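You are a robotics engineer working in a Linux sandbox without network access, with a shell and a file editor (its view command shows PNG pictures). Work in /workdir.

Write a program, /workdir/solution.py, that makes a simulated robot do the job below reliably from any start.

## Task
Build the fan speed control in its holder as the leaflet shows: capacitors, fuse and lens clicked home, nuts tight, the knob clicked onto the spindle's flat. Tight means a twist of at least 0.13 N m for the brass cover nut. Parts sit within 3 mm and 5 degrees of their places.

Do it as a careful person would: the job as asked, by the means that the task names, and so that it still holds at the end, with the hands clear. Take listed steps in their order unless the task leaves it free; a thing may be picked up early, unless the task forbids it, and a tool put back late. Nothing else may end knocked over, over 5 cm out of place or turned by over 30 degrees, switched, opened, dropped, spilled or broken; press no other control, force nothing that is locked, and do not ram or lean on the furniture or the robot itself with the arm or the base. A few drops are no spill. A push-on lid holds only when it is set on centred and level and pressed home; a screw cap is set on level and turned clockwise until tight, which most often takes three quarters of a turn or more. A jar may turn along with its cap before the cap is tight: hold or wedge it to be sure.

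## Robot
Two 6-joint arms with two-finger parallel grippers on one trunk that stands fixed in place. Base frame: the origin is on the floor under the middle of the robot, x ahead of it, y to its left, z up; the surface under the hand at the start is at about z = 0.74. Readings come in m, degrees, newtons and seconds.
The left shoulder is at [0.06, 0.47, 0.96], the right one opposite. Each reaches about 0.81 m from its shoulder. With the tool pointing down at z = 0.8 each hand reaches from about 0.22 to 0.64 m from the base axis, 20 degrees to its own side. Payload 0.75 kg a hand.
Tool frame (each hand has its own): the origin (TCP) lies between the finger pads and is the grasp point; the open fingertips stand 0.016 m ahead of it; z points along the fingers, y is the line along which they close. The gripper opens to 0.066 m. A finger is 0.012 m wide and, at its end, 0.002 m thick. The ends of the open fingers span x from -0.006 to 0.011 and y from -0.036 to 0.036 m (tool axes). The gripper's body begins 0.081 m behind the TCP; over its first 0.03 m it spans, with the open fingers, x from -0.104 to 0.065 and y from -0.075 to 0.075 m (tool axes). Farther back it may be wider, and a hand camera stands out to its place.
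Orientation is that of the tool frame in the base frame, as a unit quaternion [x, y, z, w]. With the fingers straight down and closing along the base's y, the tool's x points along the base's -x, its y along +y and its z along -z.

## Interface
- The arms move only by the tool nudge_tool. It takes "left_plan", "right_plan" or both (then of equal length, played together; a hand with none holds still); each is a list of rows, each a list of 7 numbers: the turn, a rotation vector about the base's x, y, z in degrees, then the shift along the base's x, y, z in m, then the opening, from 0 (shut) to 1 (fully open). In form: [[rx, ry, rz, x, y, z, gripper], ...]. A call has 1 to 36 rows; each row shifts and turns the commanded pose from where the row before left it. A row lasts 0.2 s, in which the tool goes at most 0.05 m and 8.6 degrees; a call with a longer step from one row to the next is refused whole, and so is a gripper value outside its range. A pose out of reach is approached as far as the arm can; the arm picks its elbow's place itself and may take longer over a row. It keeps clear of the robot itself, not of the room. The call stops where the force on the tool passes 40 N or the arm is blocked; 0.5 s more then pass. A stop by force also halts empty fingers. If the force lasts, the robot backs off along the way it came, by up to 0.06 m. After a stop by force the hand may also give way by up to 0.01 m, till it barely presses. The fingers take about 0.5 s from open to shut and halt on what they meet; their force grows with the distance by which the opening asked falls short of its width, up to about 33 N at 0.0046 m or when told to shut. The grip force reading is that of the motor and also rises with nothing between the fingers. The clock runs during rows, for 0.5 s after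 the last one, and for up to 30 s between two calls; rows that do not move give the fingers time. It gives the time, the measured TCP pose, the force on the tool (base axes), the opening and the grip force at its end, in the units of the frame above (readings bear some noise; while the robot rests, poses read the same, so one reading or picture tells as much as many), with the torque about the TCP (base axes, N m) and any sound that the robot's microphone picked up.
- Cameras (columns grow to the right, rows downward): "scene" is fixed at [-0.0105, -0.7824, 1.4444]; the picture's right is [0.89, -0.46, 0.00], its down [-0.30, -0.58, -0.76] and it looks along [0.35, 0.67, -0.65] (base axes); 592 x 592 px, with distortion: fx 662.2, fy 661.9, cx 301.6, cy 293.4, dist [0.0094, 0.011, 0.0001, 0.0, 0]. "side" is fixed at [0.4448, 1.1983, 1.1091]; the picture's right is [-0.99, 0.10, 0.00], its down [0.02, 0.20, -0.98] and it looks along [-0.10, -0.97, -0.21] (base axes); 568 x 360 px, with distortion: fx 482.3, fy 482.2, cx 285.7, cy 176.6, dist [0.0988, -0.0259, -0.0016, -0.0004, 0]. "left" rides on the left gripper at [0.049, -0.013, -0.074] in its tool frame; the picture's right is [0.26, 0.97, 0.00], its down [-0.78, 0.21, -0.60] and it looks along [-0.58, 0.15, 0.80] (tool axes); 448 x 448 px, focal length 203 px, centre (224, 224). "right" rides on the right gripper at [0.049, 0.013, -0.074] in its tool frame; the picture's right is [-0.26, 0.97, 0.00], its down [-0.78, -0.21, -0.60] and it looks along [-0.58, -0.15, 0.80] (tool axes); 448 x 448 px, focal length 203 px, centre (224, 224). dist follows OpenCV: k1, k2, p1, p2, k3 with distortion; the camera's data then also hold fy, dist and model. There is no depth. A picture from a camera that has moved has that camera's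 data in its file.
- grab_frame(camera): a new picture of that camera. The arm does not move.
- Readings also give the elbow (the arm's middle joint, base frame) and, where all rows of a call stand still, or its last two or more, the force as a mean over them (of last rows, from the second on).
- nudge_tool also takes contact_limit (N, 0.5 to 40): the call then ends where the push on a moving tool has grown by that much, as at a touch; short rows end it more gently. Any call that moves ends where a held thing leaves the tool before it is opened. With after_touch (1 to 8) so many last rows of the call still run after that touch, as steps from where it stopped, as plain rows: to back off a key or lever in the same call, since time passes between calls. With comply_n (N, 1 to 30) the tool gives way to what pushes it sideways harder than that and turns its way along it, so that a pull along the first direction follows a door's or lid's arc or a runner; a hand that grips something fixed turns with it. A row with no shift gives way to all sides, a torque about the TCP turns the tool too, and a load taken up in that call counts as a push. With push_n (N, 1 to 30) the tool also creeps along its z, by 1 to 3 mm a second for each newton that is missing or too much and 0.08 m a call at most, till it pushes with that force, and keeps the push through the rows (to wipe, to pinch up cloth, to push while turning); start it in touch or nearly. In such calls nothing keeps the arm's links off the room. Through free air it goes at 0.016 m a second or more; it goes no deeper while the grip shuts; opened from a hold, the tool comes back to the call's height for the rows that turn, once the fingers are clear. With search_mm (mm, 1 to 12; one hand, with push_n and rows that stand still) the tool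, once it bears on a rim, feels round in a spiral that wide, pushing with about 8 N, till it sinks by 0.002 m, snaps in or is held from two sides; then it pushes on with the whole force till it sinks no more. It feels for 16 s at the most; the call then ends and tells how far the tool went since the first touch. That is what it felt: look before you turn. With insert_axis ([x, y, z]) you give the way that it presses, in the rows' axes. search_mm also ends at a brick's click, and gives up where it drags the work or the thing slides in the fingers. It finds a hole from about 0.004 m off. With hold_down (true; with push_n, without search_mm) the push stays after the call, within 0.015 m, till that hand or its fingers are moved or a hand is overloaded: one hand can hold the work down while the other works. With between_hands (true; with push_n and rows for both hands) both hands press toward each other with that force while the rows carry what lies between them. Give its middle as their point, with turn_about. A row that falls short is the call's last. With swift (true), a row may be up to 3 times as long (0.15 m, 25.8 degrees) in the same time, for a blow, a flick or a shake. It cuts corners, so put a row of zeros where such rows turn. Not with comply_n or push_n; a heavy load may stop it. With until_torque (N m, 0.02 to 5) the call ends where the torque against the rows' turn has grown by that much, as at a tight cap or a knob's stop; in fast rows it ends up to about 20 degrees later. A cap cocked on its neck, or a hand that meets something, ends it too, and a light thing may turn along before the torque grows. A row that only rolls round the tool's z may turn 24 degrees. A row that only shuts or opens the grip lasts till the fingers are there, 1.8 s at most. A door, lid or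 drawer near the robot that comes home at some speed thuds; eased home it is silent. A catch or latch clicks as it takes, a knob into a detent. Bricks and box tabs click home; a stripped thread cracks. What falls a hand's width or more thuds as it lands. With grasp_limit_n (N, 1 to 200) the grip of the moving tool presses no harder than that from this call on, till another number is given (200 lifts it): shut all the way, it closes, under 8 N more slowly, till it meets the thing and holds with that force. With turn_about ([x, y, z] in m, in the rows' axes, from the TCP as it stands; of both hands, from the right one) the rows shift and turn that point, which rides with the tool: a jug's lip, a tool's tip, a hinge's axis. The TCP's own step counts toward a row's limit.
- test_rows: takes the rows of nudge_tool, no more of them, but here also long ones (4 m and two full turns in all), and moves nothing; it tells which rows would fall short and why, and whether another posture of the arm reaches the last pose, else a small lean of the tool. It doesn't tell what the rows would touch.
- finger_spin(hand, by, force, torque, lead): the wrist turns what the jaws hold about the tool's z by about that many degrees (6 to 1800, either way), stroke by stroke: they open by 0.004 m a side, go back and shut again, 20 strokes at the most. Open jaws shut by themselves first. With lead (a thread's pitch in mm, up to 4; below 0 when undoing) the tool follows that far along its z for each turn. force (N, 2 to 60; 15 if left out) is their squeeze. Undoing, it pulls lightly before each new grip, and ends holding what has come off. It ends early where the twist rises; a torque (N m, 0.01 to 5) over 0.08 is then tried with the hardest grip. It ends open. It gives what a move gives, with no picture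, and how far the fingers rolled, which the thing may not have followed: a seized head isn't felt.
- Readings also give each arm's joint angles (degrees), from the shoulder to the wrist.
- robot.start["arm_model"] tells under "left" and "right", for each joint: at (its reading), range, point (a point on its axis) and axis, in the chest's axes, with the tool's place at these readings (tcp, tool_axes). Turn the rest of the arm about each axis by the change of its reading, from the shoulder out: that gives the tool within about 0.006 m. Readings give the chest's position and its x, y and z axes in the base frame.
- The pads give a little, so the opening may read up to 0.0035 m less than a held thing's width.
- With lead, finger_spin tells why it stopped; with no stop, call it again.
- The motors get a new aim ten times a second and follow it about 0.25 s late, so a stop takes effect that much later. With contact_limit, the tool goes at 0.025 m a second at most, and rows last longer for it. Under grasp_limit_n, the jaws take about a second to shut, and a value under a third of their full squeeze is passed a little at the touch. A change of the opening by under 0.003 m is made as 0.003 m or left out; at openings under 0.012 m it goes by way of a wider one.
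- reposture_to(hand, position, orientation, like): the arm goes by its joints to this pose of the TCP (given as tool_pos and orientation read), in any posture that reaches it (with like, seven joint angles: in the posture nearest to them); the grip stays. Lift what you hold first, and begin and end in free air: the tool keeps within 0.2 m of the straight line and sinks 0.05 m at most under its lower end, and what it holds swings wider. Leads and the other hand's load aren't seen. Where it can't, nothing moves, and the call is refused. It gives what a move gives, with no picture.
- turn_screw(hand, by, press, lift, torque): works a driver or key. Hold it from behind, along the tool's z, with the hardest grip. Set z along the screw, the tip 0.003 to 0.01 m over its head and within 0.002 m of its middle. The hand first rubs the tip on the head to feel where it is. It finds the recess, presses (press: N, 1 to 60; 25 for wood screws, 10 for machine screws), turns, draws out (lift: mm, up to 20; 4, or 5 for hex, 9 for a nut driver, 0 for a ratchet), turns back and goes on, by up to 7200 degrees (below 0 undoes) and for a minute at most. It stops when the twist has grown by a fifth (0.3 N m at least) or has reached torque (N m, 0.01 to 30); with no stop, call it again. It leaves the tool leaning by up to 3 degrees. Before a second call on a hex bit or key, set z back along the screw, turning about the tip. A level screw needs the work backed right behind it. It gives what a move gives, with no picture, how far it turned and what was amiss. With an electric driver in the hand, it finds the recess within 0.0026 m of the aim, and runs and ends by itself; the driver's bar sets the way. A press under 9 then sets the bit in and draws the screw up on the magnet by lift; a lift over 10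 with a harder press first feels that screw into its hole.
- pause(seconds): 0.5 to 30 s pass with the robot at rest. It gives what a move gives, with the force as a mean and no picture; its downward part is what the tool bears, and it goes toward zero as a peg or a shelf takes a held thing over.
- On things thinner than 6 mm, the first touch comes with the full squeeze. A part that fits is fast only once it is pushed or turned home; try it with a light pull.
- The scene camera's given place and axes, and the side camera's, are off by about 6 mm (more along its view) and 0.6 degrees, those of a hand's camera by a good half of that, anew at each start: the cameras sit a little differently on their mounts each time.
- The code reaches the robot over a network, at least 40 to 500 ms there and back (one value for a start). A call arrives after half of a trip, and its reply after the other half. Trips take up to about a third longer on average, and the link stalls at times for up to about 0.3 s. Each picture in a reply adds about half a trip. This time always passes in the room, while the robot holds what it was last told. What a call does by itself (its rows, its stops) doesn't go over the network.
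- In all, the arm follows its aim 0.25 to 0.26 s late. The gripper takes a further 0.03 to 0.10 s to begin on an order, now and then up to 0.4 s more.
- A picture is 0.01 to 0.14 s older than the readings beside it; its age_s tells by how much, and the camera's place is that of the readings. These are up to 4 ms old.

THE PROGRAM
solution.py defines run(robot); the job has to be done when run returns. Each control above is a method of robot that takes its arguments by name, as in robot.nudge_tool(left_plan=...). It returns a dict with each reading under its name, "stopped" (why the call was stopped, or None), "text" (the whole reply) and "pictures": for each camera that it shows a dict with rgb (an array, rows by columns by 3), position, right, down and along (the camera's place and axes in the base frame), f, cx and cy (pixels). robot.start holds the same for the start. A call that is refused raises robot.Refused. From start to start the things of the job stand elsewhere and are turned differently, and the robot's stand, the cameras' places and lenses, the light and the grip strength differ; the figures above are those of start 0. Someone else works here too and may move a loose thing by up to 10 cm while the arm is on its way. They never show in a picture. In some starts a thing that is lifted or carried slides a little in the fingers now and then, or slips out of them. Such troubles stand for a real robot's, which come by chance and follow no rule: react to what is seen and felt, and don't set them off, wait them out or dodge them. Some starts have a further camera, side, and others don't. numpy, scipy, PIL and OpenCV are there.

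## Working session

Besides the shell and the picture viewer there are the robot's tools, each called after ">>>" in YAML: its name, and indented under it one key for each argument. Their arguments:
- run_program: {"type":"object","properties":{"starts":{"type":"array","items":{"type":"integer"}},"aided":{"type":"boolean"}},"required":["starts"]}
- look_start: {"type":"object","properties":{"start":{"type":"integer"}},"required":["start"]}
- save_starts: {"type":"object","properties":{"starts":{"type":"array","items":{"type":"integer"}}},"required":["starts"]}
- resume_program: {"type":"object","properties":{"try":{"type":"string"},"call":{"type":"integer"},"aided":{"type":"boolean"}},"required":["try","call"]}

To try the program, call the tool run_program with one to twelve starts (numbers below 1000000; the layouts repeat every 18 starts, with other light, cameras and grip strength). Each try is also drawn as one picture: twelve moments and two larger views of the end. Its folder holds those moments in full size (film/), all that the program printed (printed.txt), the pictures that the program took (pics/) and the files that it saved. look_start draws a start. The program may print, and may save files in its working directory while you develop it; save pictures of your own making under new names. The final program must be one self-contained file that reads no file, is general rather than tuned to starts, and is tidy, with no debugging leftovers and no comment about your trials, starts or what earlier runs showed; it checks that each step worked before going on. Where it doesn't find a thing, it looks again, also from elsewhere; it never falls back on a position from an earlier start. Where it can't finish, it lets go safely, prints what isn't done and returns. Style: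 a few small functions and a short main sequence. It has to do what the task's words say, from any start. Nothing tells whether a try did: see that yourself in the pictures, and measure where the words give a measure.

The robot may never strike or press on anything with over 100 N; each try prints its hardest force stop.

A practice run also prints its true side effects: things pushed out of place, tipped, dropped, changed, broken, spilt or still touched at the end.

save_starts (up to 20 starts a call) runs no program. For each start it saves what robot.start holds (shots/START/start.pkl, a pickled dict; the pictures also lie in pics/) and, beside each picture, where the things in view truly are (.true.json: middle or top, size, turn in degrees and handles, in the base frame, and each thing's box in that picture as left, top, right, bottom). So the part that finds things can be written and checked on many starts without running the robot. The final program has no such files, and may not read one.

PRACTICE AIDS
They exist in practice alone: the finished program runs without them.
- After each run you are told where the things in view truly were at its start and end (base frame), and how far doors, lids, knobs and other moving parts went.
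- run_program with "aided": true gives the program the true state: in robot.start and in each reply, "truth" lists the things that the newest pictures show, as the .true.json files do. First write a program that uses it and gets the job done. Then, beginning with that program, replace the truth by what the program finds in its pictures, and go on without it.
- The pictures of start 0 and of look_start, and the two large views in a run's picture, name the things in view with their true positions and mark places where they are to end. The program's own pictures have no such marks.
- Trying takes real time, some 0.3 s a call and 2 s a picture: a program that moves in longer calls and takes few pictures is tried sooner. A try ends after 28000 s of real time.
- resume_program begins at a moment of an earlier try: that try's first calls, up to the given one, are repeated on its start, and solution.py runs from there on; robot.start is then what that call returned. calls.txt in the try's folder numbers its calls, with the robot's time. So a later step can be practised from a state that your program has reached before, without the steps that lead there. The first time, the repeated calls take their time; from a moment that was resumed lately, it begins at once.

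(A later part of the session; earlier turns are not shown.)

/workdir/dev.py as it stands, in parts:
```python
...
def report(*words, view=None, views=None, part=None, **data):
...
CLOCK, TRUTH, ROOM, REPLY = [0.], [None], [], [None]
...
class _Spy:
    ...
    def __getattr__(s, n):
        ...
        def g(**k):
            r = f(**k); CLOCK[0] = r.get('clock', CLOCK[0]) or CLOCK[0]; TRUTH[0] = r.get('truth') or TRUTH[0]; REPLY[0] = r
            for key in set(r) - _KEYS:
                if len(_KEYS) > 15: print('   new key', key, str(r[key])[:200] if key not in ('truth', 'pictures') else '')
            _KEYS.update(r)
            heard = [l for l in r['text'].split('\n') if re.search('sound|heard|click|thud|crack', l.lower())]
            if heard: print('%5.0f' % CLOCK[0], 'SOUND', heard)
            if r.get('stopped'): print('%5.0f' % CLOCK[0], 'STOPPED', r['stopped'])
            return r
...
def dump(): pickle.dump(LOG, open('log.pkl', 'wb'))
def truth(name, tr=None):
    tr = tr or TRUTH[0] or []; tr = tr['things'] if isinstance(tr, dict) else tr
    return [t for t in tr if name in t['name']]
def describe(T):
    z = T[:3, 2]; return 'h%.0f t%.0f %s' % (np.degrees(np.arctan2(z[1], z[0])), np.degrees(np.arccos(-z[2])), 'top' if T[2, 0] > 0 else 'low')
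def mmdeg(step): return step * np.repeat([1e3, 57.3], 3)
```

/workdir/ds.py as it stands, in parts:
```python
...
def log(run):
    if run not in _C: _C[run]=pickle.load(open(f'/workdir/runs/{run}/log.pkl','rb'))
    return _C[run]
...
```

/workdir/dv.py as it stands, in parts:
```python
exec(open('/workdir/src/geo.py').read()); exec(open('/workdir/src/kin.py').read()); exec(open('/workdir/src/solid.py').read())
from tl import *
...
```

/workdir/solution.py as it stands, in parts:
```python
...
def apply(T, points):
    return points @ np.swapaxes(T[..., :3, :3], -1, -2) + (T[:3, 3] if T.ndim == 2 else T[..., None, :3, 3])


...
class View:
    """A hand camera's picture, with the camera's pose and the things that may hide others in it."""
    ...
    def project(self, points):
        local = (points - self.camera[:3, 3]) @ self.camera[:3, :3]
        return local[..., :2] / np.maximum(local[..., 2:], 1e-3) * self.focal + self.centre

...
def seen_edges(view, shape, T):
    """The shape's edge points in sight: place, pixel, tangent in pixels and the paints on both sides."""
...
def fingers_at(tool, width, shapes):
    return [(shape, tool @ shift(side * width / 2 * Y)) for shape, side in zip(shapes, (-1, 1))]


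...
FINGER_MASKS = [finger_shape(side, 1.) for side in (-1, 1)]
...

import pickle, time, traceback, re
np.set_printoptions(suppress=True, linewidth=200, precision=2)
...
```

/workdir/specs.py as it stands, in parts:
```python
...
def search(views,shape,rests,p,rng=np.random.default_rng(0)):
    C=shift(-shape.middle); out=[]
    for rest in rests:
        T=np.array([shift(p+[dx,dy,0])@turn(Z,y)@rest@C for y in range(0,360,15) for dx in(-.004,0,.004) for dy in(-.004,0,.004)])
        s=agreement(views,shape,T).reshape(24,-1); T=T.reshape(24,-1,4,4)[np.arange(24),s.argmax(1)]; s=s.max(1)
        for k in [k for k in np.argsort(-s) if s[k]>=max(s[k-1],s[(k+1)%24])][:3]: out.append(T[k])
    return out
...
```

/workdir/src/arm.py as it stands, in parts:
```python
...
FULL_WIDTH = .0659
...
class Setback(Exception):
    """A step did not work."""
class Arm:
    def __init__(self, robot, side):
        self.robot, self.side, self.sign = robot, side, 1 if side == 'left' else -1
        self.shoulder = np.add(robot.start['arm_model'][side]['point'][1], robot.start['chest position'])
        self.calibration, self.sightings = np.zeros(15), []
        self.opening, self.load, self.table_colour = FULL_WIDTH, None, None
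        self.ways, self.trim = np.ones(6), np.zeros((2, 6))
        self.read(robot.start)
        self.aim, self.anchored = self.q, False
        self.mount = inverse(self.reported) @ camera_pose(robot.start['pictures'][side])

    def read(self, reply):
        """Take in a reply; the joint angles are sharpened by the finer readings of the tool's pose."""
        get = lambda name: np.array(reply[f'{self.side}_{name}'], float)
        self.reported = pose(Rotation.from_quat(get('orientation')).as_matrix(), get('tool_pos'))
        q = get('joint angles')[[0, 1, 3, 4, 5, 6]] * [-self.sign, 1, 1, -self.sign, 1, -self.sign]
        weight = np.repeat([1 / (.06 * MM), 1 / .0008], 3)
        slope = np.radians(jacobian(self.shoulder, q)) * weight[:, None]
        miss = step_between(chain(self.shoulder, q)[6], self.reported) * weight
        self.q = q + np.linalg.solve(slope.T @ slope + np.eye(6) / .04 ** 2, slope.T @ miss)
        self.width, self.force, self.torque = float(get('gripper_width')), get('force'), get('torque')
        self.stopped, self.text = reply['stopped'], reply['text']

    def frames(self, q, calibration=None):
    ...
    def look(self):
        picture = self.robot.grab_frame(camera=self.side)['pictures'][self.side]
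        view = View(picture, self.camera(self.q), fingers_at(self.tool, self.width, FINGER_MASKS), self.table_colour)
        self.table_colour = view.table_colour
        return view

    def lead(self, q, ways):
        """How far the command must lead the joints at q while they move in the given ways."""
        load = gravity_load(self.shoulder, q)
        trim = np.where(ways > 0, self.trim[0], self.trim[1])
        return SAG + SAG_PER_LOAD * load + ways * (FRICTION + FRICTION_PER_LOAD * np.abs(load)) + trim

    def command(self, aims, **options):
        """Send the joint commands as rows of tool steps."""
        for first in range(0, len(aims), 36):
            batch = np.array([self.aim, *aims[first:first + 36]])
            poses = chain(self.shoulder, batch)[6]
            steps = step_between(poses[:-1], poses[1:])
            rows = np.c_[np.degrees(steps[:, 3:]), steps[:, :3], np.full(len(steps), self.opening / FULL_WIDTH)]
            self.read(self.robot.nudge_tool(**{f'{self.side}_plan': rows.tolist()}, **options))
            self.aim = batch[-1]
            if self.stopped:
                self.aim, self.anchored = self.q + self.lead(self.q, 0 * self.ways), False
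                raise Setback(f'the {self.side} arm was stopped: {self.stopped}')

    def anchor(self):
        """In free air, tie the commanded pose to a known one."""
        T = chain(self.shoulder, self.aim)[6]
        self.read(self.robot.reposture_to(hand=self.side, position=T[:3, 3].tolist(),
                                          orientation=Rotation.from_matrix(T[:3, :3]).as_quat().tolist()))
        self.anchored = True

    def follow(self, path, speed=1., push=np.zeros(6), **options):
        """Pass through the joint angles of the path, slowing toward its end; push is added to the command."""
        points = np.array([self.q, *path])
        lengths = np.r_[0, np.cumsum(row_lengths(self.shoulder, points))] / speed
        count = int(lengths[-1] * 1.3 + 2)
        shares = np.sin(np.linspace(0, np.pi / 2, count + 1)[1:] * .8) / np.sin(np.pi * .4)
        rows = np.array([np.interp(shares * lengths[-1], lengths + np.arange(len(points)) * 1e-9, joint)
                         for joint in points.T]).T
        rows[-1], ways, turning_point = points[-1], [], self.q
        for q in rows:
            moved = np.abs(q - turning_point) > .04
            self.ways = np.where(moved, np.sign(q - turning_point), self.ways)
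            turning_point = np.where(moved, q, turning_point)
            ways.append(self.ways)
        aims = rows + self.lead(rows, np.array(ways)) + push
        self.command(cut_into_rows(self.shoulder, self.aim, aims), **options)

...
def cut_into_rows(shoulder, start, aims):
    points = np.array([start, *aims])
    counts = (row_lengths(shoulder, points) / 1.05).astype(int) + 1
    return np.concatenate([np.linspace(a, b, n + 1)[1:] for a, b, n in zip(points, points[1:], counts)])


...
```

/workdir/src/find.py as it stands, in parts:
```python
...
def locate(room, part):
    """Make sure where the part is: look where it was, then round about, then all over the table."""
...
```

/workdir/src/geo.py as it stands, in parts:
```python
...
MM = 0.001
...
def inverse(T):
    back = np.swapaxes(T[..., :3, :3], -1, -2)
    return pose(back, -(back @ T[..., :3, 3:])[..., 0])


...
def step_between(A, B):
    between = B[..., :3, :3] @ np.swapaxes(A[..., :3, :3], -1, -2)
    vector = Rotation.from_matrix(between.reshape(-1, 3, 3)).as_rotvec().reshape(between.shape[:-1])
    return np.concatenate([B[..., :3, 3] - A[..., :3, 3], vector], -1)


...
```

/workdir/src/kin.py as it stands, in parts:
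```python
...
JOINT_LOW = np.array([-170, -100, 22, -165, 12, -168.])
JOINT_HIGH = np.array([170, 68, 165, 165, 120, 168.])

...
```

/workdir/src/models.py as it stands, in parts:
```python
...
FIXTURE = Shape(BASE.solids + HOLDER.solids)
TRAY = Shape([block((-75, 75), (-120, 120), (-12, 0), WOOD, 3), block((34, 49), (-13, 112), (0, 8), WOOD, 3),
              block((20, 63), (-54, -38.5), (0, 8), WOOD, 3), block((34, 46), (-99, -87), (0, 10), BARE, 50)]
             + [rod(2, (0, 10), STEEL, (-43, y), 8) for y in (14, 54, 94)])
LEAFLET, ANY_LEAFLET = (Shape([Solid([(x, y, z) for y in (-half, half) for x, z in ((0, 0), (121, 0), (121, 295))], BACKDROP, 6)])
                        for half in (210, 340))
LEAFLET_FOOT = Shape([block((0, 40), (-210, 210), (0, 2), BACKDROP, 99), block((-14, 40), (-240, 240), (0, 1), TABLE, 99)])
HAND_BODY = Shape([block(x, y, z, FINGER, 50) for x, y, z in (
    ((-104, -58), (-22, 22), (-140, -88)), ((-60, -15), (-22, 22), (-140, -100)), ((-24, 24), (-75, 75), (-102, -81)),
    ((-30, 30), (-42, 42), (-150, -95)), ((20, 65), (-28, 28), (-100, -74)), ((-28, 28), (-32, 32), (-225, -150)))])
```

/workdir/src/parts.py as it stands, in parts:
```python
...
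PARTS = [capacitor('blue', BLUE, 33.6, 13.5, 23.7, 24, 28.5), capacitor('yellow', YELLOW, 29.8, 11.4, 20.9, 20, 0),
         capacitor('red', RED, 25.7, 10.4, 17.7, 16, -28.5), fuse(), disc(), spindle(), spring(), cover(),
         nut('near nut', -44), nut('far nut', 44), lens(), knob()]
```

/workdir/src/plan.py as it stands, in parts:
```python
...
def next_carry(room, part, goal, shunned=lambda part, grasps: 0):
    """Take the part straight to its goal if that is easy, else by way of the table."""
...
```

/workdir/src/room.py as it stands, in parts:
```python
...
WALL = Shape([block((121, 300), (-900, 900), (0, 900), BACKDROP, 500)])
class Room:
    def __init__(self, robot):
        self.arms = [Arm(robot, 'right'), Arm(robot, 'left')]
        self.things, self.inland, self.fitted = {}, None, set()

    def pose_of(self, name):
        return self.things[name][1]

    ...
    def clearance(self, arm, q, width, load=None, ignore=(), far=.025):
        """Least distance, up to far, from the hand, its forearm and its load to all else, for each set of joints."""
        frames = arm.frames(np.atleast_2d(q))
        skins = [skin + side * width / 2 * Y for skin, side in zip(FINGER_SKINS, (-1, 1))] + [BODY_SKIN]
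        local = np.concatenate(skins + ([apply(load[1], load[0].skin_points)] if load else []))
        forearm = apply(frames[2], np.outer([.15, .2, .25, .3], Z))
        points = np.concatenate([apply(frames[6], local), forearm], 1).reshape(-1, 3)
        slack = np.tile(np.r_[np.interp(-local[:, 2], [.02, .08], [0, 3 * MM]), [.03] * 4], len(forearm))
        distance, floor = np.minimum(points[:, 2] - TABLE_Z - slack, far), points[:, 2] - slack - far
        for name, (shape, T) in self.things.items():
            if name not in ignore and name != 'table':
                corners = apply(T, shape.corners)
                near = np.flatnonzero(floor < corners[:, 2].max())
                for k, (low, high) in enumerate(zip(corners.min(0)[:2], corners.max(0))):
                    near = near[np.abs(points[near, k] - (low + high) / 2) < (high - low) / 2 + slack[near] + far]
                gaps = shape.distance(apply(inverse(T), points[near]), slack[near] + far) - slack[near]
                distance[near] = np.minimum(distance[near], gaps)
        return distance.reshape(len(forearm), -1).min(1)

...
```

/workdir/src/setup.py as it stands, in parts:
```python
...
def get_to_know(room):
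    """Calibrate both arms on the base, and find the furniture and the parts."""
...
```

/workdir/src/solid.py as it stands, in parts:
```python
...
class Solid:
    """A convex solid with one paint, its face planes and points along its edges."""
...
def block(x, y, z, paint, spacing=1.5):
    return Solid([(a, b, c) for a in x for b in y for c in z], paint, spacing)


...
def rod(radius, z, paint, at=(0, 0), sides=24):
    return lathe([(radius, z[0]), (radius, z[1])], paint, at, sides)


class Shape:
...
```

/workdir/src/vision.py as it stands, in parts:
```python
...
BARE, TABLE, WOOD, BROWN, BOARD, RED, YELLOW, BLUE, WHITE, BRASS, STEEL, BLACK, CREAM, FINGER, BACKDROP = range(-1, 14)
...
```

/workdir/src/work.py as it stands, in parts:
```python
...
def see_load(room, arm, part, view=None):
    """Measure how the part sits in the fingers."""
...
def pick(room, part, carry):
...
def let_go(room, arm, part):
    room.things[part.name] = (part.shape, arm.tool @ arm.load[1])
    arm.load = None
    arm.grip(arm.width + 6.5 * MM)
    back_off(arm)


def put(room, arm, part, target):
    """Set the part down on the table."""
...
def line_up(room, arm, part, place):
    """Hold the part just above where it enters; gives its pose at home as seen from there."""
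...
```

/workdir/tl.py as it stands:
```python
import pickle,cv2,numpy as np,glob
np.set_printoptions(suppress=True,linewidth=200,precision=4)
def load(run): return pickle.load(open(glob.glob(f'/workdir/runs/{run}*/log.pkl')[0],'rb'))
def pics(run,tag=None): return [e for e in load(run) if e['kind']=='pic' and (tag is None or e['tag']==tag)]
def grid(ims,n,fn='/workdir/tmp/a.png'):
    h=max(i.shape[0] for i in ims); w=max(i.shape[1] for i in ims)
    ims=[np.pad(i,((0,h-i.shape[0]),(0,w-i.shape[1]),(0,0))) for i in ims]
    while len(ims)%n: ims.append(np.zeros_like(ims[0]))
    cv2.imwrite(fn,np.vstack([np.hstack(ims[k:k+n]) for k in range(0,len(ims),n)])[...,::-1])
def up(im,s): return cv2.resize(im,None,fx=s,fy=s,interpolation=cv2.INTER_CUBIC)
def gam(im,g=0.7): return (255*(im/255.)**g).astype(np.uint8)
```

View /workdir/tmp/a.png

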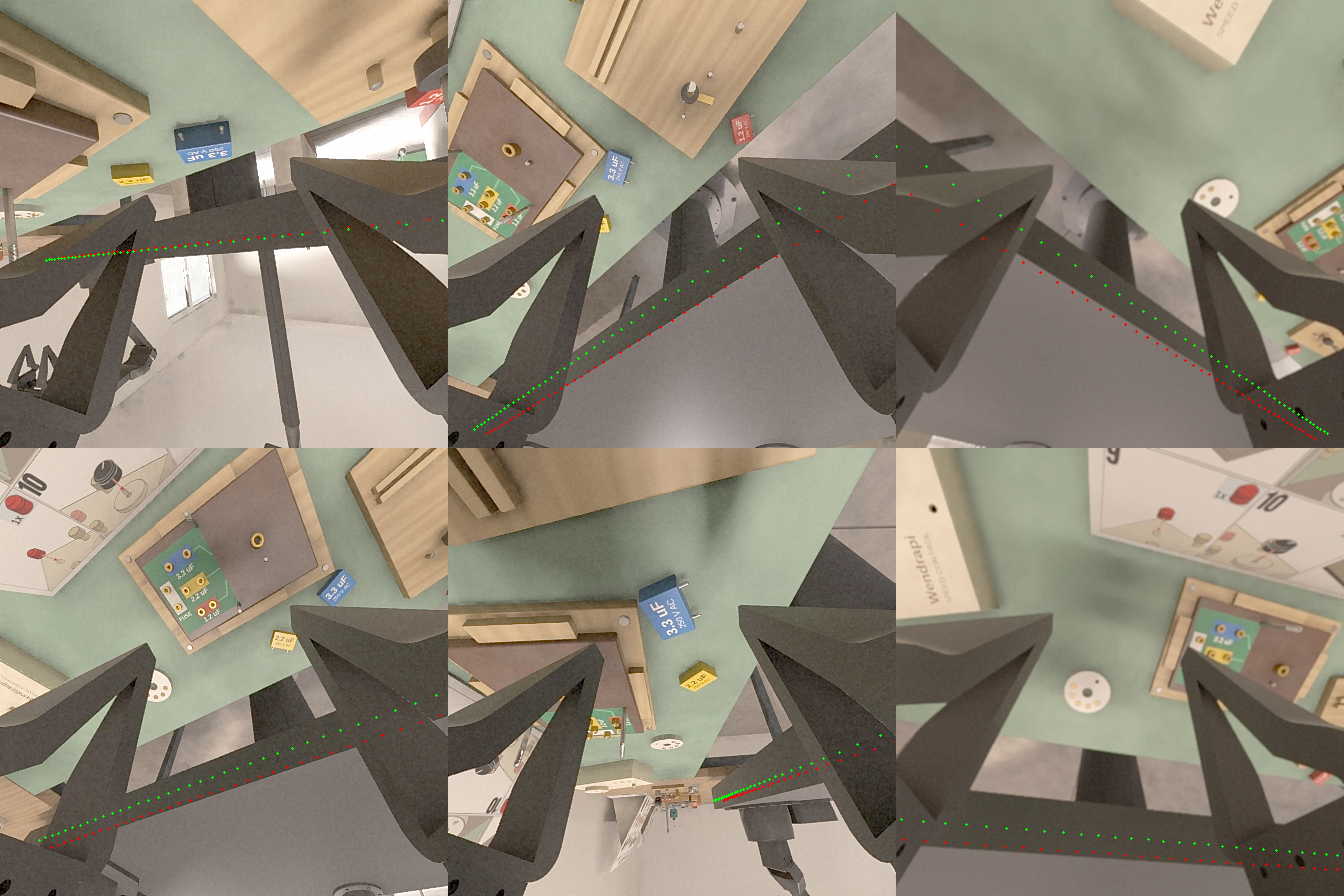

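```bash
cd /workdir && python - <<'EOF'
import re
def sub(f,a,b,n=1):
    s=open(f).read(); assert a in s,(f,a); open(f,'w').write(s.replace(a,b,n))
sub('src/models.py',"""HAND_BODY = Shape([block(x, y, z, FINGER, 50) for x, y, z in (
    ((-104, -58), (-22, 22), (-140, -88)), ((-60, -15), (-22, 22), (-140, -100)), ((-24, 24), (-75, 75), (-102, -81)),
    ((-30, 30), (-42, 42), (-150, -95)), ((20, 65), (-28, 28), (-100, -74)), ((-28, 28), (-32, 32), (-225, -150)))])""",
"""HAND_BODY = Shape([block(x, y, z, FINGER, 50) for x, y, z in (
    ((-106, -58), (-25, 25), (-140, -81)), ((-60, -15), (-25, 25), (-140, -95)), ((-24, 24), (-75, 75), (-102, -81)),
    ((-30, 30), (-42, 42), (-150, -95)), ((20, 66), (-28, 28), (-110, -74)))] + [rod(42, (-235, -140), FINGER, sides=8)])
STAND = Shape([block((-200, 188), (-650, 650), (700, 838), FINGER, 500)])""")
sub('src/room.py',"self.things, self.inland, self.fitted = {}, None, set()","self.things, self.inland, self.fitted = {'stand': (STAND, np.eye(4))}, None, set()")
sub('src/room.py',"[.03] * 4], len(forearm))","[.035] * 4], len(forearm))")
sub('src/kin.py',"JOINT_HIGH = np.array([170, 68,","JOINT_HIGH = np.array([170, 69.3,")
sub('src/arm.py',"""        self.stopped, self.text = reply['stopped'], reply['text']
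""","""        self.heard += reply.get('heard', '')
        self.trouble = reply['stopped'] or next((key for key in reply if 'out of reach' in key or 'leant on' in key), None)
""")
sub('src/arm.py',"self.opening, self.load, self.table_colour = FULL_WIDTH, None, None","self.opening, self.load, self.table_colour, self.heard = FULL_WIDTH, None, None, ''")
sub('src/arm.py',"""        for first in range(0, len(aims), 36):
""","""        aims = cut_into_rows(self.shoulder, self.aim, cut_into_rows(self.shoulder, self.aim, aims))
        for first in range(0, len(aims), 36):
""")
sub('src/arm.py',"""            if self.stopped:
                self.aim, self.anchored = self.q + self.lead(self.q, 0 * self.ways), False
                raise Setback(f'the {self.side} arm was stopped: {self.stopped}')""","""            if self.trouble:
                self.aim, self.anchored = self.q, False
                raise Setback(f'the {self.side} arm met with trouble: {self.trouble}')""")
sub('src/arm.py',"""        aims = rows + self.lead(rows, np.array(ways)) + push
        self.command(cut_into_rows(self.shoulder, self.aim, aims), **options)""","""        self.command(rows + self.lead(rows, np.array(ways)) + push, **options)""")
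s=open('dev.py').read()
s=s.replace("r = f(**k); CLOCK[0]","r = f(**k); NCALL[0] += 1; CLOCK[0]")
s=s.replace("if len(_KEYS) > 15: print(","if len(_KEYS) > 15 and not re.search('mean force|joints allow|taken|heard', key): print(")
s+='''
NCALL = [0]
def checkpoint(room, *tag):
    shapes = {n: s.corners for n, (s, T) in room.things.items() if n == 'table'}
    arms = [{k: v for k, v in vars(a).items() if k not in ('robot', 'load')} for a in room.arms]
    loads = [a.load and ([p.name for p in PARTS if p.shape is a.load[0]][0], a.load[1]) for a in room.arms]
    extra = {k: v for k, v in vars(room).items() if k not in ('arms', 'things')}
    pickle.dump(dict(n=NCALL[0], clock=CLOCK[0], poses={n: T for n, (s, T) in room.things.items()}, shapes=shapes, arms=arms, loads=loads, extra=extra, tag=tag), open(f'ck{NCALL[0]}.pkl', 'wb'))
    print('%5.0f' % CLOCK[0], 'CK', NCALL[0], *tag, flush=True)
def restore(robot, path):
    d = pickle.load(open(path, 'rb')); room = Room.__new__(Room); ROOM[:] = [room]
    shapes = dict(base=FIXTURE, tray=TRAY, leaflet=LEAFLET, wall=WALL, stand=STAND, table=Shape([Solid(d['shapes']['table'] / MM, TABLE, 999)]), **{p.name: p.shape for p in PARTS})
    room.things = {n: (shapes[n], T) for n, T in d['poses'].items()}; vars(room).update(d['extra']); room.arms = []
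    for state, load in zip(d['arms'], d['loads']):
        a = Arm.__new__(Arm); vars(a).update(state); a.robot = _Spy(robot); a.load = load and (shapes[load[0]], load[1]); room.arms.append(a)
    NCALL[0], CLOCK[0] = d['n'], d['clock']
    return room, d['tag']
def resumed(robot):
    """The checkpoint that fits the clock of a resumed try."""
    import glob
    clock = robot.start.get('clock') or 0
    if clock < 1: return None
    for path in sorted(glob.glob('/workdir/runs/*/ck*.pkl'), reverse=True):
        d = pickle.load(open(path, 'rb'))
        if abs(d['clock'] - clock) < .06:
            print('resumed', path); return restore(robot, path)
    raise SystemExit('no checkpoint at %s' % clock)
'''
open('dev.py','w').write(s)
EOF
cat > tmp/e11.py <<'EOF'
def raw(arm, rows, **o):
    r = arm.robot.nudge_tool(**{f'{arm.side}_plan': [list(x) + [arm.opening / FULL_WIDTH] for x in rows]}, **o); arm.read(r); return r
def seat1(room, arm, part, place):
    home = line_up(room, arm, part, place)
    held = arm.load[1]; tool = home @ inverse(held); tip = held[:3, 3]
    off = lambda: mmdeg(step_between(home, arm.tool @ held))
    report('hover', off()); checkpoint(room, 'hover', part.name)
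    t = CLOCK[0]
    r = raw(arm, [[0] * 6] * 3, push_n=part.press or 8, search_mm=3, insert_axis=[0, 0, -1])
    print('   ', [l for l in r['text'].split('\n') if not re.match('(left|right)[_ ]|clock|chest', l)])
    report('searched', CLOCK[0] - t, off(), arm.force)
    arm.aim, arm.anchored = arm.q, False
    see_load(room, arm, part)
    report('by eye', mmdeg(step_between(home, arm.tool @ arm.load[1])))
    let_go(room, arm, part)
    arm.anchor()
    report('after', [(t['centre'], t['yaw'], t['tilt']) for t in truth(part.name.split()[-2:][0] + ' ') + truth('control base')], view=arm.look())
    room.fitted.add(part.name)
def run(robot):
    t0 = time.time()
    room = Room(robot)
    try:
        get_to_know(room); print('real', time.time() - t0); checkpoint(room, 'known')
        for part in PARTS[:4]:
            try:
                for n in range(4):
                    locate(room, part)
                    c = next_carry(room, part, room.pose_of('base') @ part.place)
                    report('carry', part.name, c.arm.side, c.width * 1e3, describe(c.pick), describe(c.target @ c.grasp), c.last)
                    pick(room, part, c)
                    if c.last:
                        seat1(room, c.arm, part, inverse(room.pose_of('base')) @ c.target); break
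                    put(room, c.arm, part, c.target)
            except Setback as e:
                report('SETBACK', str(e))
                if any(a.load for a in room.arms): break
            checkpoint(room, 'done', part.name)
    except Exception: traceback.print_exc(file=__import__('sys').stdout)
    finally:
        dump(); print('real', time.time() - t0)
    print('\n' * 40)
EOF
./mk dev.py tmp/e11.py
```

```text
1582 solution.py
```

>>> run_program:
  starts: [1,4,0]
  aided: true

```text
start 1: the program ran to its end; ended at 784 s after 342 calls; force stops 0; side effects: none; picture: runs/013_start1/film.png
truly, at the start (base frame, m): white contact disc middle [0.439, 0.241, 0.744], turned -16.0 degrees; wiper spindle middle [0.545, -0.19, 0.781], turned 72.0 degrees; pressure spring middle [0.624, -0.107, 0.746], turned -4.0 degrees; cream cover middle [0.582, 0.271, 0.763], turned -92.0 degrees; red film capacitor middle [0.433, -0.307, 0.745], turned 79.0 degrees; yellow film capacitor middle [0.444, 0.071, 0.746], turned 56.0 degrees; blue film capacitor middle [0.417, -0.264, 0.747], turned -14.0 degrees; porcelain fuse carrier middle [0.437, -0.212, 0.746], turned -61.0 degrees; brass cover nut middle [0.638, -0.337, 0.749], turned -51.0 degrees; brass cover nut middle [0.637, -0.219, 0.749], turned -147.0 degrees; red lamp lens middle [0.682, -0.303, 0.747], turned -85.0 degrees; black pointer knob middle [0.463, -0.011, 0.749], turned 153.0 degrees; speed control base middle [0.565, 0.03, 0.779], turned -90.0 degrees; speed control parts board middle [0.54, -0.235, 0.751], turned -90.0 degrees; speed control leaflet middle [0.721, 0.03, 0.887], turned -90.0 degrees
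truly, at the end (base frame, m): white contact disc middle [0.439, 0.241, 0.744], turned -16.0 degrees; wiper spindle middle [0.545, -0.19, 0.781], turned 72.0 degrees; pressure spring middle [0.624, -0.107, 0.746], turned -4.0 degrees; cream cover middle [0.582, 0.271, 0.763], turned -92.0 degrees; red film capacitor middle [0.536, 0.071, 0.773], turned 90.0 degrees; yellow film capacitor middle [0.564, 0.072, 0.775], turned -90.0 degrees; blue film capacitor middle [0.593, 0.072, 0.776], turned 90.0 degrees; porcelain fuse carrier middle [0.575, 0.098, 0.774], turned 88.0 degrees; brass cover nut middle [0.638, -0.337, 0.749], turned -51.0 degrees; brass cover nut middle [0.637, -0.219, 0.749], turned -147.0 degrees; red lamp lens middle [0.682, -0.303, 0.747], turned -85.0 degrees; black pointer knob middle [0.463, -0.011, 0.749], turned 153.0 degrees; speed control base middle [0.565, 0.029, 0.779], turned -90.0 degrees; speed control leaflet middle [0.721, 0.03, 0.887], turned -90.0 degrees; speed control parts board middle [0.54, -0.235, 0.751], turned -90.0 degrees

  623 hover [-0.17  1.22  6.53  0.23 -0.91 -0.39]
  623 CK 270 hover red capacitor
  629 SOUND ['heard: snap']
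  629 STOPPED stopped in row 3 (left hand): it sank and bears again, or is held from two sides; the commanded pose is now the measured one
    ['the left tool went since the first touch: [0.0004, -0.0016, -0.0059]', 'heard: snap', 'stopped in row 3 (left hand): it sank and bears again, or is held from two sides; the commanded pose is now the measured one']
  629 searched 5.9 [ 1.82 -0.77 -2.71 -1.18 -4.87  0.88] [-3.3  2.7  2.5]
  629 load red capacitor 0.74 [ 0.14 -0.   -4.44 -0.32 -7.58  0.43]
  629 by eye [-1.94 -0.79 -0.33 -1.06  2.71  0.35]
  634 after [([0.536, 0.071, 0.773], 90.0, 1), ([0.682, -0.303, 0.747], -85.0, 0), ([0.565, 0.03, 0.779], -90.0, 0)]
  634 CK 276 done red capacitor
  652 inspect fuse 3 0.73 0.77
  652 carry fuse right 33.7 h-60 t30 top h90 t30 top False
  663 approach fuse 0.78 [ 0.33  0.21  0.04  0.06  0.02 -0.07]
  670 at grasp [-0.85 -0.53 -1.3  -0.82 -0.55  0.3 ]
  672 gripped 32.8 33.7
  674 load fuse 0.8 [ 0.27 -0.31 -0.94  0.08 -1.29  0.1 ]
  688 load fuse 0.73 [-0.11  0.24 -0.19  0.44  0.2  -0.33]
  691 put [ 0.22  0.01 -0.42  0.14 -0.05  0.14]
  717 inspect fuse 3 0.74 0.78
  717 carry fuse left 25.6 h-90 t52 low h-90 t38 top True
  729 approach fuse 0.74 [ 0.31 -0.63  0.37 -0.61 -0.1   0.46]
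  737 at grasp [-0.8  -0.6  -0.47 -0.35 -0.27 -0.02]
  738 gripped 24.8 25.6
  740 load fuse 0.63 [ 0.01 -0.    0.07  0.09 -1.01 -0.36]
  756 load fuse 0.72 [ 1.32  0.    2.25  0.09  9.   -0.05]
  756 assembly 0.62 [ 0.74 -0.53 -0.63  0.01  0.08 -0.04]
  767 load fuse 0.74 [-1.31  0.    2.02 -0.05 -4.23  0.09]
  767 assembly 0.63 [-0.16 -0.39 -0.89 -0.05 -0.27 -0.17]
  776 hover [-0.07  0.22  7.03 -0.48  0.1   0.31]
  776 CK 336 hover fuse
  780 STOPPED stopped in row 3 (left hand): it sank and bears again, or is held from two sides; the commanded pose is now the measured one
    ['the left tool went since the first touch: [0.0048, -0.001, -0.0071]', 'stopped in row 3 (left hand): it sank and bears again, or is held from two sides; the commanded pose is now the measured one']
  780 searched 4.4 [ 9.91 -5.13 -4.19 -3.75 -1.36  0.41] [-1.1  0.1  1.1]
  780 load fuse 0.79 [-0.55  0.    2.63 -0.21  5.29  0.44]
  780 by eye [ 9.99 -6.29 -6.61 -9.03 -1.46 -0.16]
  784 after [([0.575, 0.098, 0.774], 88.0, 0), ([0.565, 0.029, 0.779], -90.0, 0)]
  784 CK 342 done fuse
real 752.5718412399292

start 4: the program ran to its end; ended at 667 s after 276 calls; force stops 0; side effects: rg fuse is still touched; picture: runs/013_start4/film.png
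truly, at the start (base frame, m): white contact disc middle [0.405, 0.188, 0.744], turned 25.0 degrees; wiper spindle middle [0.463, -0.379, 0.769], turned 55.0 degrees; pressure spring middle [0.454, -0.239, 0.76], turned 132.0 degrees; cream cover middle [0.46, 0.36, 0.763], turned -35.0 degrees; red film capacitor middle [0.476, 0.199, 0.745], turned -49.0 degrees; yellow film capacitor middle [0.551, -0.237, 0.746], turned 6.0 degrees; blue film capacitor middle [0.325, -0.137, 0.747], turned -38.0 degrees; porcelain fuse carrier middle [0.52, -0.103, 0.747], turned 38.0 degrees; brass cover nut middle [0.402, -0.09, 0.749], turned -51.0 degrees; brass cover nut middle [0.55, -0.174, 0.749], turned -170.0 degrees; red lamp lens middle [0.375, -0.041, 0.747], turned -94.0 degrees; black pointer knob middle [0.333, -0.295, 0.749], turned 60.0 degrees; speed control base middle [0.465, 0.03, 0.779], turned -90.0 degrees; speed control parts board middle [0.44, -0.235, 0.751], turned -90.0 degrees; speed control leaflet middle [0.621, 0.03, 0.887], turned -90.0 degrees
truly, at the end (base frame, m): white contact disc middle [0.405, 0.188, 0.744], turned 25.0 degrees; wiper spindle middle [0.463, -0.379, 0.769], turned 55.0 degrees; pressure spring middle [0.454, -0.239, 0.76], turned 132.0 degrees; cream cover middle [0.46, 0.36, 0.763], turned -35.0 degrees; red film capacitor middle [0.424, 0.077, 0.765], turned 94.0 degrees; yellow film capacitor middle [0.465, 0.072, 0.776], turned -90.0 degrees; blue film capacitor middle [0.501, 0.101, 0.768], turned 16.0 degrees; porcelain fuse carrier middle [0.345, 0.026, 0.779], turned 50.0 degrees; brass cover nut middle [0.402, -0.09, 0.749], turned -51.0 degrees; brass cover nut middle [0.55, -0.174, 0.749], turned -170.0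 degrees; red lamp lens middle [0.375, -0.041, 0.747], turned -94.0 degrees; black pointer knob middle [0.333, -0.295, 0.749], turned 60.0 degrees; speed control base middle [0.466, 0.03, 0.779], turned -90.0 degrees; speed control leaflet middle [0.621, 0.03, 0.887], turned -90.0 degrees; speed control parts board middle [0.44, -0.235, 0.751], turned -90.0 degrees
truly, parts that move: light switch rocker turns from -7 (shut) to 7 (open) degrees: 7 at the start, 7 to 7 on the way, 7 at the end
 load yellow capacitor 0.7 [ 0.02 -0.03  0.15  0.17  0.2  -0.17]
  490 by eye [ 0.86 -0.51  2.65 -1.43 -0.87 -0.54]
  496 after [([0.465, 0.073, 0.776], -90.0, 1), ([0.465, 0.03, 0.779], -90.0, 0)]
  496 CK 203 done yellow capacitor
  507 inspect red capacitor 3 0.71 0.97
  507 carry red capacitor left 25.7 h40 t38 low h0 t52 top True
  515 approach red capacitor 0.86 [-0.08 -0.25  0.06  0.41 -0.33  0.28]
  523 at grasp [ 0.42  0.88 -1.72  0.09 -0.46  0.13]
  525 gripped 25.0 25.7
  527 load red capacitor 0.84 [-0.73  0.01 -1.41 -0.23  0.5   0.52]
  543 load red capacitor 0.75 [-0.18 -0.05  0.02 -0.29 -2.56  0.28]
  543 assembly 0.71 [ 0.65 -0.33 -0.28  0.02  0.19 -0.26]
  549 load red capacitor 0.74 [ 1.6   0.12  3.2   0.91 12.09 -0.58]
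  549 assembly 0.71 [ 0.31 -0.18 -0.64  0.12  0.26 -0.32]
  559 hover [ 0.33  0.02  8.07 -0.19  0.27 -0.1 ]
  559 CK 231 hover red capacitor
   new key stopped in row 3 (left hand) it sank and bears again, or is held from two sides; the commanded pose is now the measured one
  565 STOPPED stopped in row 3 (left hand): it sank and bears again, or is held from two sides; the commanded pose is now the measured one
    ['the left tool went since the first touch: [-0.0026, 0.0033, -0.0051]', 'stopped in row 3 (left hand): it sank and bears again, or is held from two sides; the commanded pose is now the measured one']
  565 searched 5.7 [-1.94  3.4  -1.22 -0.51 -1.25 -0.47] [-0.9  2.7  1.6]
  565 load red capacitor 0.82 [-0.07 -0.01 -0.23 -0.34 -0.57  0.34]
  565 by eye [-2.15  3.41 -1.11 -0.53 -0.69 -0.96]
  570 after [([0.424, 0.077, 0.765], 94.0, 90), ([0.375, -0.041, 0.747], -94.0, 0), ([0.466, 0.03, 0.779], -90.0, 0)]
  570 CK 237 done red capacitor
  595 inspect fuse 3 0.71 0.93
  595 carry fuse right 33.7 h37 t14 low h75 t23 low False
  608 approach fuse 0.74 [ 0.26  0.04 -0.06  0.14  0.09 -0.26]
  616 at grasp [ 0.9   1.11 -0.06  0.15 -0.36 -0.07]
  618 gripped 32.6 33.7
  620 load fuse 0.75 [ 0.66 -0.07 -0.31 -0.33  3.26 -0.09]
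  624 load fuse 0.7 [-0.16 -0.24  1.02 -0.08 -2.77 -0.04]
  628 put [-0.59 -0.97 -0.83 -0.18  0.24 -0.  ]
  650 inspect fuse 3 0.76 0.8
  650 carry fuse left 25.6 h-105 t46 low h-90 t45 top True
  658 approach fuse 0.78 [ 0.08 -0.03  0.18  0.01 -0.21 -0.02]
  664 at grasp [-0.48  0.29  0.13 -0.01  0.03  0.15]
  665 gripped 25.0 25.6
  667 load fuse 0.75 [ 0.19 -0.   -0.22 -0.03 -0.83 -0.06]
  667 SETBACK no free way for the left arm
real 643.4651081562042

start 0: the program ran to its end; ended at 470 s after 178 calls; force stops 0; side effects: rg yellow is still touched; picture: runs/013_start0/film.png
truly, at the start (base frame, m): white contact disc middle [0.331, 0.109, 0.744], turned 63.0 degrees; wiper spindle middle [0.313, -0.277, 0.781], turned 120.0 degrees; pressure spring middle [0.466, -0.449, 0.748], turned -44.0 degrees; cream cover middle [0.468, 0.299, 0.763], turned 19.0 degrees; red film capacitor middle [0.258, -0.293, 0.745], turned 155.0 degrees; yellow film capacitor middle [0.296, -0.087, 0.746], turned 49.0 degrees; blue film capacitor middle [0.323, -0.168, 0.747], turned 113.0 degrees; porcelain fuse carrier middle [0.412, -0.508, 0.746], turned -106.0 degrees; brass cover nut middle [0.293, -0.433, 0.749], turned -112.0 degrees; brass cover nut middle [0.445, -0.26, 0.749], turned 38.0 degrees; red lamp lens middle [0.486, -0.341, 0.747], turned -94.0 degrees; black pointer knob middle [0.339, -0.477, 0.756], turned -93.0 degrees; speed control base middle [0.415, -0.07, 0.779], turned -90.0 degrees; speed control leaflet middle [0.567, -0.07, 0.887], turned -88.0 degrees; speed control parts board middle [0.368, -0.339, 0.751], turned -80.0 degrees
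truly, at the end (base frame, m): white contact disc middle [0.331, 0.109, 0.744], turned 63.0 degrees; wiper spindle middle [0.313, -0.277, 0.781], turned 120.0 degrees; pressure spring middle [0.466, -0.449, 0.748], turned -44.0 degrees; cream cover middle [0.468, 0.299, 0.763], turned 19.0 degrees; red film capacitor middle [0.258, -0.293, 0.745], turned 155.0 degrees; yellow film capacitor middle [0.406, -0.147, 0.873], turned 109.0 degrees; blue film capacitor middle [0.492, -0.017, 0.757], turned 92.0 degrees; porcelain fuse carrier middle [0.412, -0.508, 0.746], turned -106.0 degrees; brass cover nut middle [0.293, -0.433, 0.749], turned -112.0 degrees; brass cover nut middle [0.445, -0.26, 0.749], turned 38.0 degrees; red lamp lens middle [0.486, -0.341, 0.747], turned -94.0 degrees; black pointer knob middle [0.339, -0.477, 0.756], turned -93.0 degrees; speed control base middle [0.415, -0.07, 0.779], turned -90.0 degrees; speed control leaflet middle [0.567, -0.07, 0.887], turned -88.0 degrees; speed control parts board middle [0.368, -0.339, 0.751], turned -80.0 degrees; motor parts board middle [0.335, 0.745, 0.752], turned -90.0 degrees
truly, parts that move: light switch rocker turns from -7 (shut) to 7 (open) degrees: 7 at the start, 7 to 7 on the way, 7 at the end
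0.66  0.08 -0.15]
  307 at grasp [-0.15 -0.23  0.64  0.07 -0.07 -0.34]
  309 gripped 32.8 33.6
  311 load blue capacitor 0.85 [-0.15 -0.18  0.3  -0.58 -0.4  -0.29]
  322 load blue capacitor 0.78 [ 0.24 -0.03 -0.57  0.06  0.14  0.06]
  322 assembly 0.62 [ 1.01  0.26 -0.09 -0.16  0.05  0.26]
  330 load blue capacitor 0.78 [-0.12 -0.03  0.03 -0.04 -0.27 -0.09]
  330 assembly 0.61 [ 1.28  0.11 -0.01 -0.27  0.2   0.14]
  340 hover [ 1.18  0.47  8.45 -0.15 -0.23 -0.22]
  340 CK 131 hover blue capacitor
   new key the right tool went since the first touch [0.0052, 0.006, -0.0065]
   new key stopped in row 3 (right hand) it sank and bears again, or is held from two sides; the commanded pose is now the measured one
  343 STOPPED stopped in row 3 (right hand): it sank and bears again, or is held from two sides; the commanded pose is now the measured one
    ['the right tool went since the first touch: [0.0052, 0.006, -0.0065]', 'stopped in row 3 (right hand): it sank and bears again, or is held from two sides; the commanded pose is now the measured one']
  343 searched 3.3 [ 6.12  8.9  -0.07  0.1  -2.17  0.49] [-0.8  0.5  2.4]
  343 load blue capacitor 0.76 [-0.18  0.   -0.92  0.18 -1.94  0.13]
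  343 by eye [ 5.39  8.88  0.52  0.3  -0.23  0.51]
  349 after [([0.492, -0.017, 0.757], 92.0, 154), ([0.416, -0.07, 0.779], -90.0, 0)]
  349 CK 137 done blue capacitor
  359 inspect yellow capacitor 3 0.75 0.92
  359 carry yellow capacitor right 29.8 h-40 t7 top h-120 t8 top False
  392 approach yellow capacitor 0.81 [-0.74 -0.34  0.09  0.12 -0.04 -0.13]
  402 at grasp [ 0.78 -0.32 -0.5  -0.07 -0.08 -0.19]
  403 gripped 28.8 29.8
  406 load yellow capacitor 0.81 [-0.8  -0.24  1.3  -0.09  2.8  -0.6 ]
  411 load yellow capacitor 0.74 [ 0.3  -0.08 -0.94  0.07 -2.79  0.1 ]
  416 put [-1.65 -0.96 -0.64 -0.15  0.2   0.18]
  431 inspect yellow capacitor 3 0.62 0.97
  431 carry yellow capacitor right 20.9 h151 t30 top h105 t60 low False
  448 approach yellow capacitor 0.67 [-1.37  0.9  -0.52 -0.19 -0.18 -0.2 ]
  457 at grasp [-1.86 -1.05 -1.7  -0.07  0.17 -0.12]
  459 gripped 20.4 20.9
  461 load yellow capacitor 0.66 [-0.34 -0.09 -1.49  0.02 -0.27  1.5 ]
   new key right hand out of reach, approached as far as the arm can row 35 (row 35: joint 2, 5 at its end (1 is at the shoulder); short by 0.006 m and 2.0 degrees)
  469 SETBACK the right arm met with trouble: right hand out of reach, approached as far as the arm can
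real 531.1827182769775
```

```bash
cd /workdir; for s in 1 4 0; do echo == $s; grep -E "hover|searched|by eye|after|SOUND|SETBACK|carry|went since the first touch:" runs/013_start$s/printed.txt | grep -v CK | cut -c1-150; done
```

```text
== 1
  199 carry blue capacitor right 33.6 h76 t8 top h-15 t8 top False
  261 carry blue capacitor left 33.6 h-14 t53 low h0 t38 top True
  306 hover [ 0.01 -0.19  7.33 -0.05 -0.03  0.16]
  316 SOUND ['heard: snap']
    ['the left tool went since the first touch: [0.0012, 0.0008, -0.0062]', 'heard: snap', 'stopped in row 3 (left hand): it sank and bears again, or 
  316 searched 9.9 [ 2.95 -0.27 -0.19 -0.41 -3.41 -0.36] [-2.9  2.9  3.1]
  316 by eye [ 3.31 -0.34 -1.13  0.14 -2.49 -0.64]
  321 after [([0.594, 0.072, 0.776], 90.0, 1), ([0.565, 0.03, 0.779], -90.0, 0)]
  362 carry yellow capacitor left 20.9 h56 t30 top h-0 t60 low False
  425 carry yellow capacitor left 11.4 h-85 t53 low h-90 t38 top True
  472 hover [-0.43 -1.05  8.08 -0.6   0.33 -0.  ]
  484 SOUND ['heard: snap']
    ['the left tool went since the first touch: [-0.0003, 0.0026, -0.0063]', 'heard: snap', 'stopped in row 3 (left hand): it sank and bears again, or
  484 searched 11.5 [-0.25 -0.14  0.22 -3.48 -0.12 -0.86] [-3.7  1.9  1.9]
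  484 by eye [-0.34 -0.42 -0.41 -3.27  0.29 -0.94]
  488 after [([0.565, 0.072, 0.775], -91.0, 1), ([0.565, 0.03, 0.779], -91.0, 0)]
  504 carry red capacitor right 25.7 h169 t7 top h-15 t8 top False
  558 carry red capacitor left 25.7 h-15 t38 low h0 t52 top True
  623 hover [-0.17  1.22  6.53  0.23 -0.91 -0.39]
  629 SOUND ['heard: snap']
    ['the left tool went since the first touch: [0.0004, -0.0016, -0.0059]', 'heard: snap', 'stopped in row 3 (left hand): it sank and bears again, or
  629 searched 5.9 [ 1.82 -0.77 -2.71 -1.18 -4.87  0.88] [-3.3  2.7  2.5]
  629 by eye [-1.94 -0.79 -0.33 -1.06  2.71  0.35]
  634 after [([0.536, 0.071, 0.773], 90.0, 1), ([0.682, -0.303, 0.747], -85.0, 0), ([0.565, 0.03, 0.779], -90.0, 0)]
  652 carry fuse right 33.7 h-60 t30 top h90 t30 top False
  717 carry fuse left 25.6 h-90 t52 low h-90 t38 top True
  776 hover [-0.07  0.22  7.03 -0.48  0.1   0.31]
    ['the left tool went since the first touch: [0.0048, -0.001, -0.0071]', 'stopped in row 3 (left hand): it sank and bears again, or is held from tw
  780 searched 4.4 [ 9.91 -5.13 -4.19 -3.75 -1.36  0.41] [-1.1  0.1  1.1]
  780 by eye [ 9.99 -6.29 -6.61 -9.03 -1.46 -0.16]
  784 after [([0.575, 0.098, 0.774], 88.0, 0), ([0.565, 0.029, 0.779], -90.0, 0)]
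== 4
  215 carry blue capacitor right 33.6 h-130 t8 top h90 t8 top False
  269 carry blue capacitor left 33.6 h-91 t52 low h0 t38 top True
  321 hover [ 0.45 -0.83  7.1  -0.03  0.28  0.12]
    ['the left tool went since the first touch: [-0.0022, 0.0054, -0.0006]']
  339 searched 17.5 [-0.49  2.06  5.3  -2.14 -1.87 -2.87] [ 1.4 -7.  11.5]
  339 by eye [-0.75  2.01  5.05 -1.62 -0.95 -2.86]
  344 after [([0.489, 0.102, 0.771], 13.0, 90), ([0.464, 0.031, 0.779], -90.0, 0)]
  364 carry yellow capacitor right 20.9 h6 t30 top h90 t60 low False
  430 carry yellow capacitor left 11.4 h1 t38 low h-90 t52 top True
  473 hover [0.04 0.36 7.97 0.1  0.19 0.27]
    ['the left tool went since the first touch: [0.0, 0.0011, -0.0034]']
  490 searched 17.4 [ 0.83 -0.38  2.73 -1.23 -0.9  -0.78] [-10.6   5.6  13.7]
  490 by eye [ 0.86 -0.51  2.65 -1.43 -0.87 -0.54]
  496 after [([0.465, 0.073, 0.776], -90.0, 1), ([0.465, 0.03, 0.779], -90.0, 0)]
  507 carry red capacitor left 25.7 h40 t38 low h0 t52 top True
  559 hover [ 0.33  0.02  8.07 -0.19  0.27 -0.1 ]
    ['the left tool went since the first touch: [-0.0026, 0.0033, -0.0051]', 'stopped in row 3 (left hand): it sank and bears again, or is held from t
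  565 searched 5.7 [-1.94  3.4  -1.22 -0.51 -1.25 -0.47] [-0.9  2.7  1.6]
  565 by eye [-2.15  3.41 -1.11 -0.53 -0.69 -0.96]
  570 after [([0.424, 0.077, 0.765], 94.0, 90), ([0.375, -0.041, 0.747], -94.0, 0), ([0.466, 0.03, 0.779], -90.0, 0)]
  595 carry fuse right 33.7 h37 t14 low h75 t23 low False
  650 carry fuse left 25.6 h-105 t46 low h-90 t45 top True
== 0
  239 carry blue capacitor right 33.6 h-157 t7 top h90 t8 top False
  291 carry blue capacitor right 33.6 h90 t53 low h0 t38 top True
  340 hover [ 1.18  0.47  8.45 -0.15 -0.23 -0.22]
    ['the right tool went since the first touch: [0.0052, 0.006, -0.0065]', 'stopped in row 3 (right hand): it sank and bears again, or is held from t
  343 searched 3.3 [ 6.12  8.9  -0.07  0.1  -2.17  0.49] [-0.8  0.5  2.4]
  343 by eye [ 5.39  8.88  0.52  0.3  -0.23  0.51]
  349 after [([0.492, -0.017, 0.757], 92.0, 154), ([0.416, -0.07, 0.779], -90.0, 0)]
  359 carry yellow capacitor right 29.8 h-40 t7 top h-120 t8 top False
  431 carry yellow capacitor right 20.9 h151 t30 top h105 t60 low False
```

```bash
cd /workdir && cat > ov.py <<'EOF'
import pickle, numpy as np, sys, cv2
exec(open('/workdir/solution.py').read().split('import pickle, time')[0])
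from tl import grid, gam, up
BY={p.name:p for p in PARTS}
def mkview(v):
    h=v['hand']; return View(v['pic'], v['camera'], fingers_at(h['tool'], h['width'], FINGER_MASKS), v['colour'])
def overlay(v, items, half=70, scale=3, centre=None, g=.75):
    view=mkview(v) if isinstance(v,dict) else v
    c=view.project(apply(items[0][1], items[0][0].middle) if centre is None else centre)
    x0,y0=np.clip(np.int32(c-half),0,448-2*half)
    im=up(gam(np.uint8(view.rgb),g)[y0:y0+2*half,x0:x0+2*half],scale).copy()
    for (shape,T),col in zip(items,((0,255,255),(255,0,255),(0,255,0),(255,128,0))):
        for p in seen_edges(view,shape,T)[1]:
            cv2.circle(im,tuple(np.int32(((p-[x0,y0]+.5)*scale-.5)*16)),14,col,-1,cv2.LINE_AA,4)
    return im
def label(im,t): cv2.putText(im,t,(4,14),0,.45,(255,255,255),1,cv2.LINE_AA); return im
def reports(run,*tags): return [e for e in pickle.load(open(f'/workdir/runs/{run}/log.pkl','rb')) if e['kind']=='report' and (not tags or e['tag'] in tags)]
EOF
cat > tmp/v3.py <<'EOF'
from ov import *
ims=[]
for run,ts in (('013_start1',(740,756,767,780)),('013_start4',(527,543,549,565)),('013_start0',(311,322,330,343))):
    R=reports(run,'load')
    for t in ts:
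        e=min(R,key=lambda e:abs(e['t']-t))
        ims.append(label(overlay(e['views'][0],[(BY[e['part']].shape,e['T'])],55,3.5),f'{run} {t}'))
grid(ims,4)
EOF
./py tmp/v3.py
```

```text
(no output)
```

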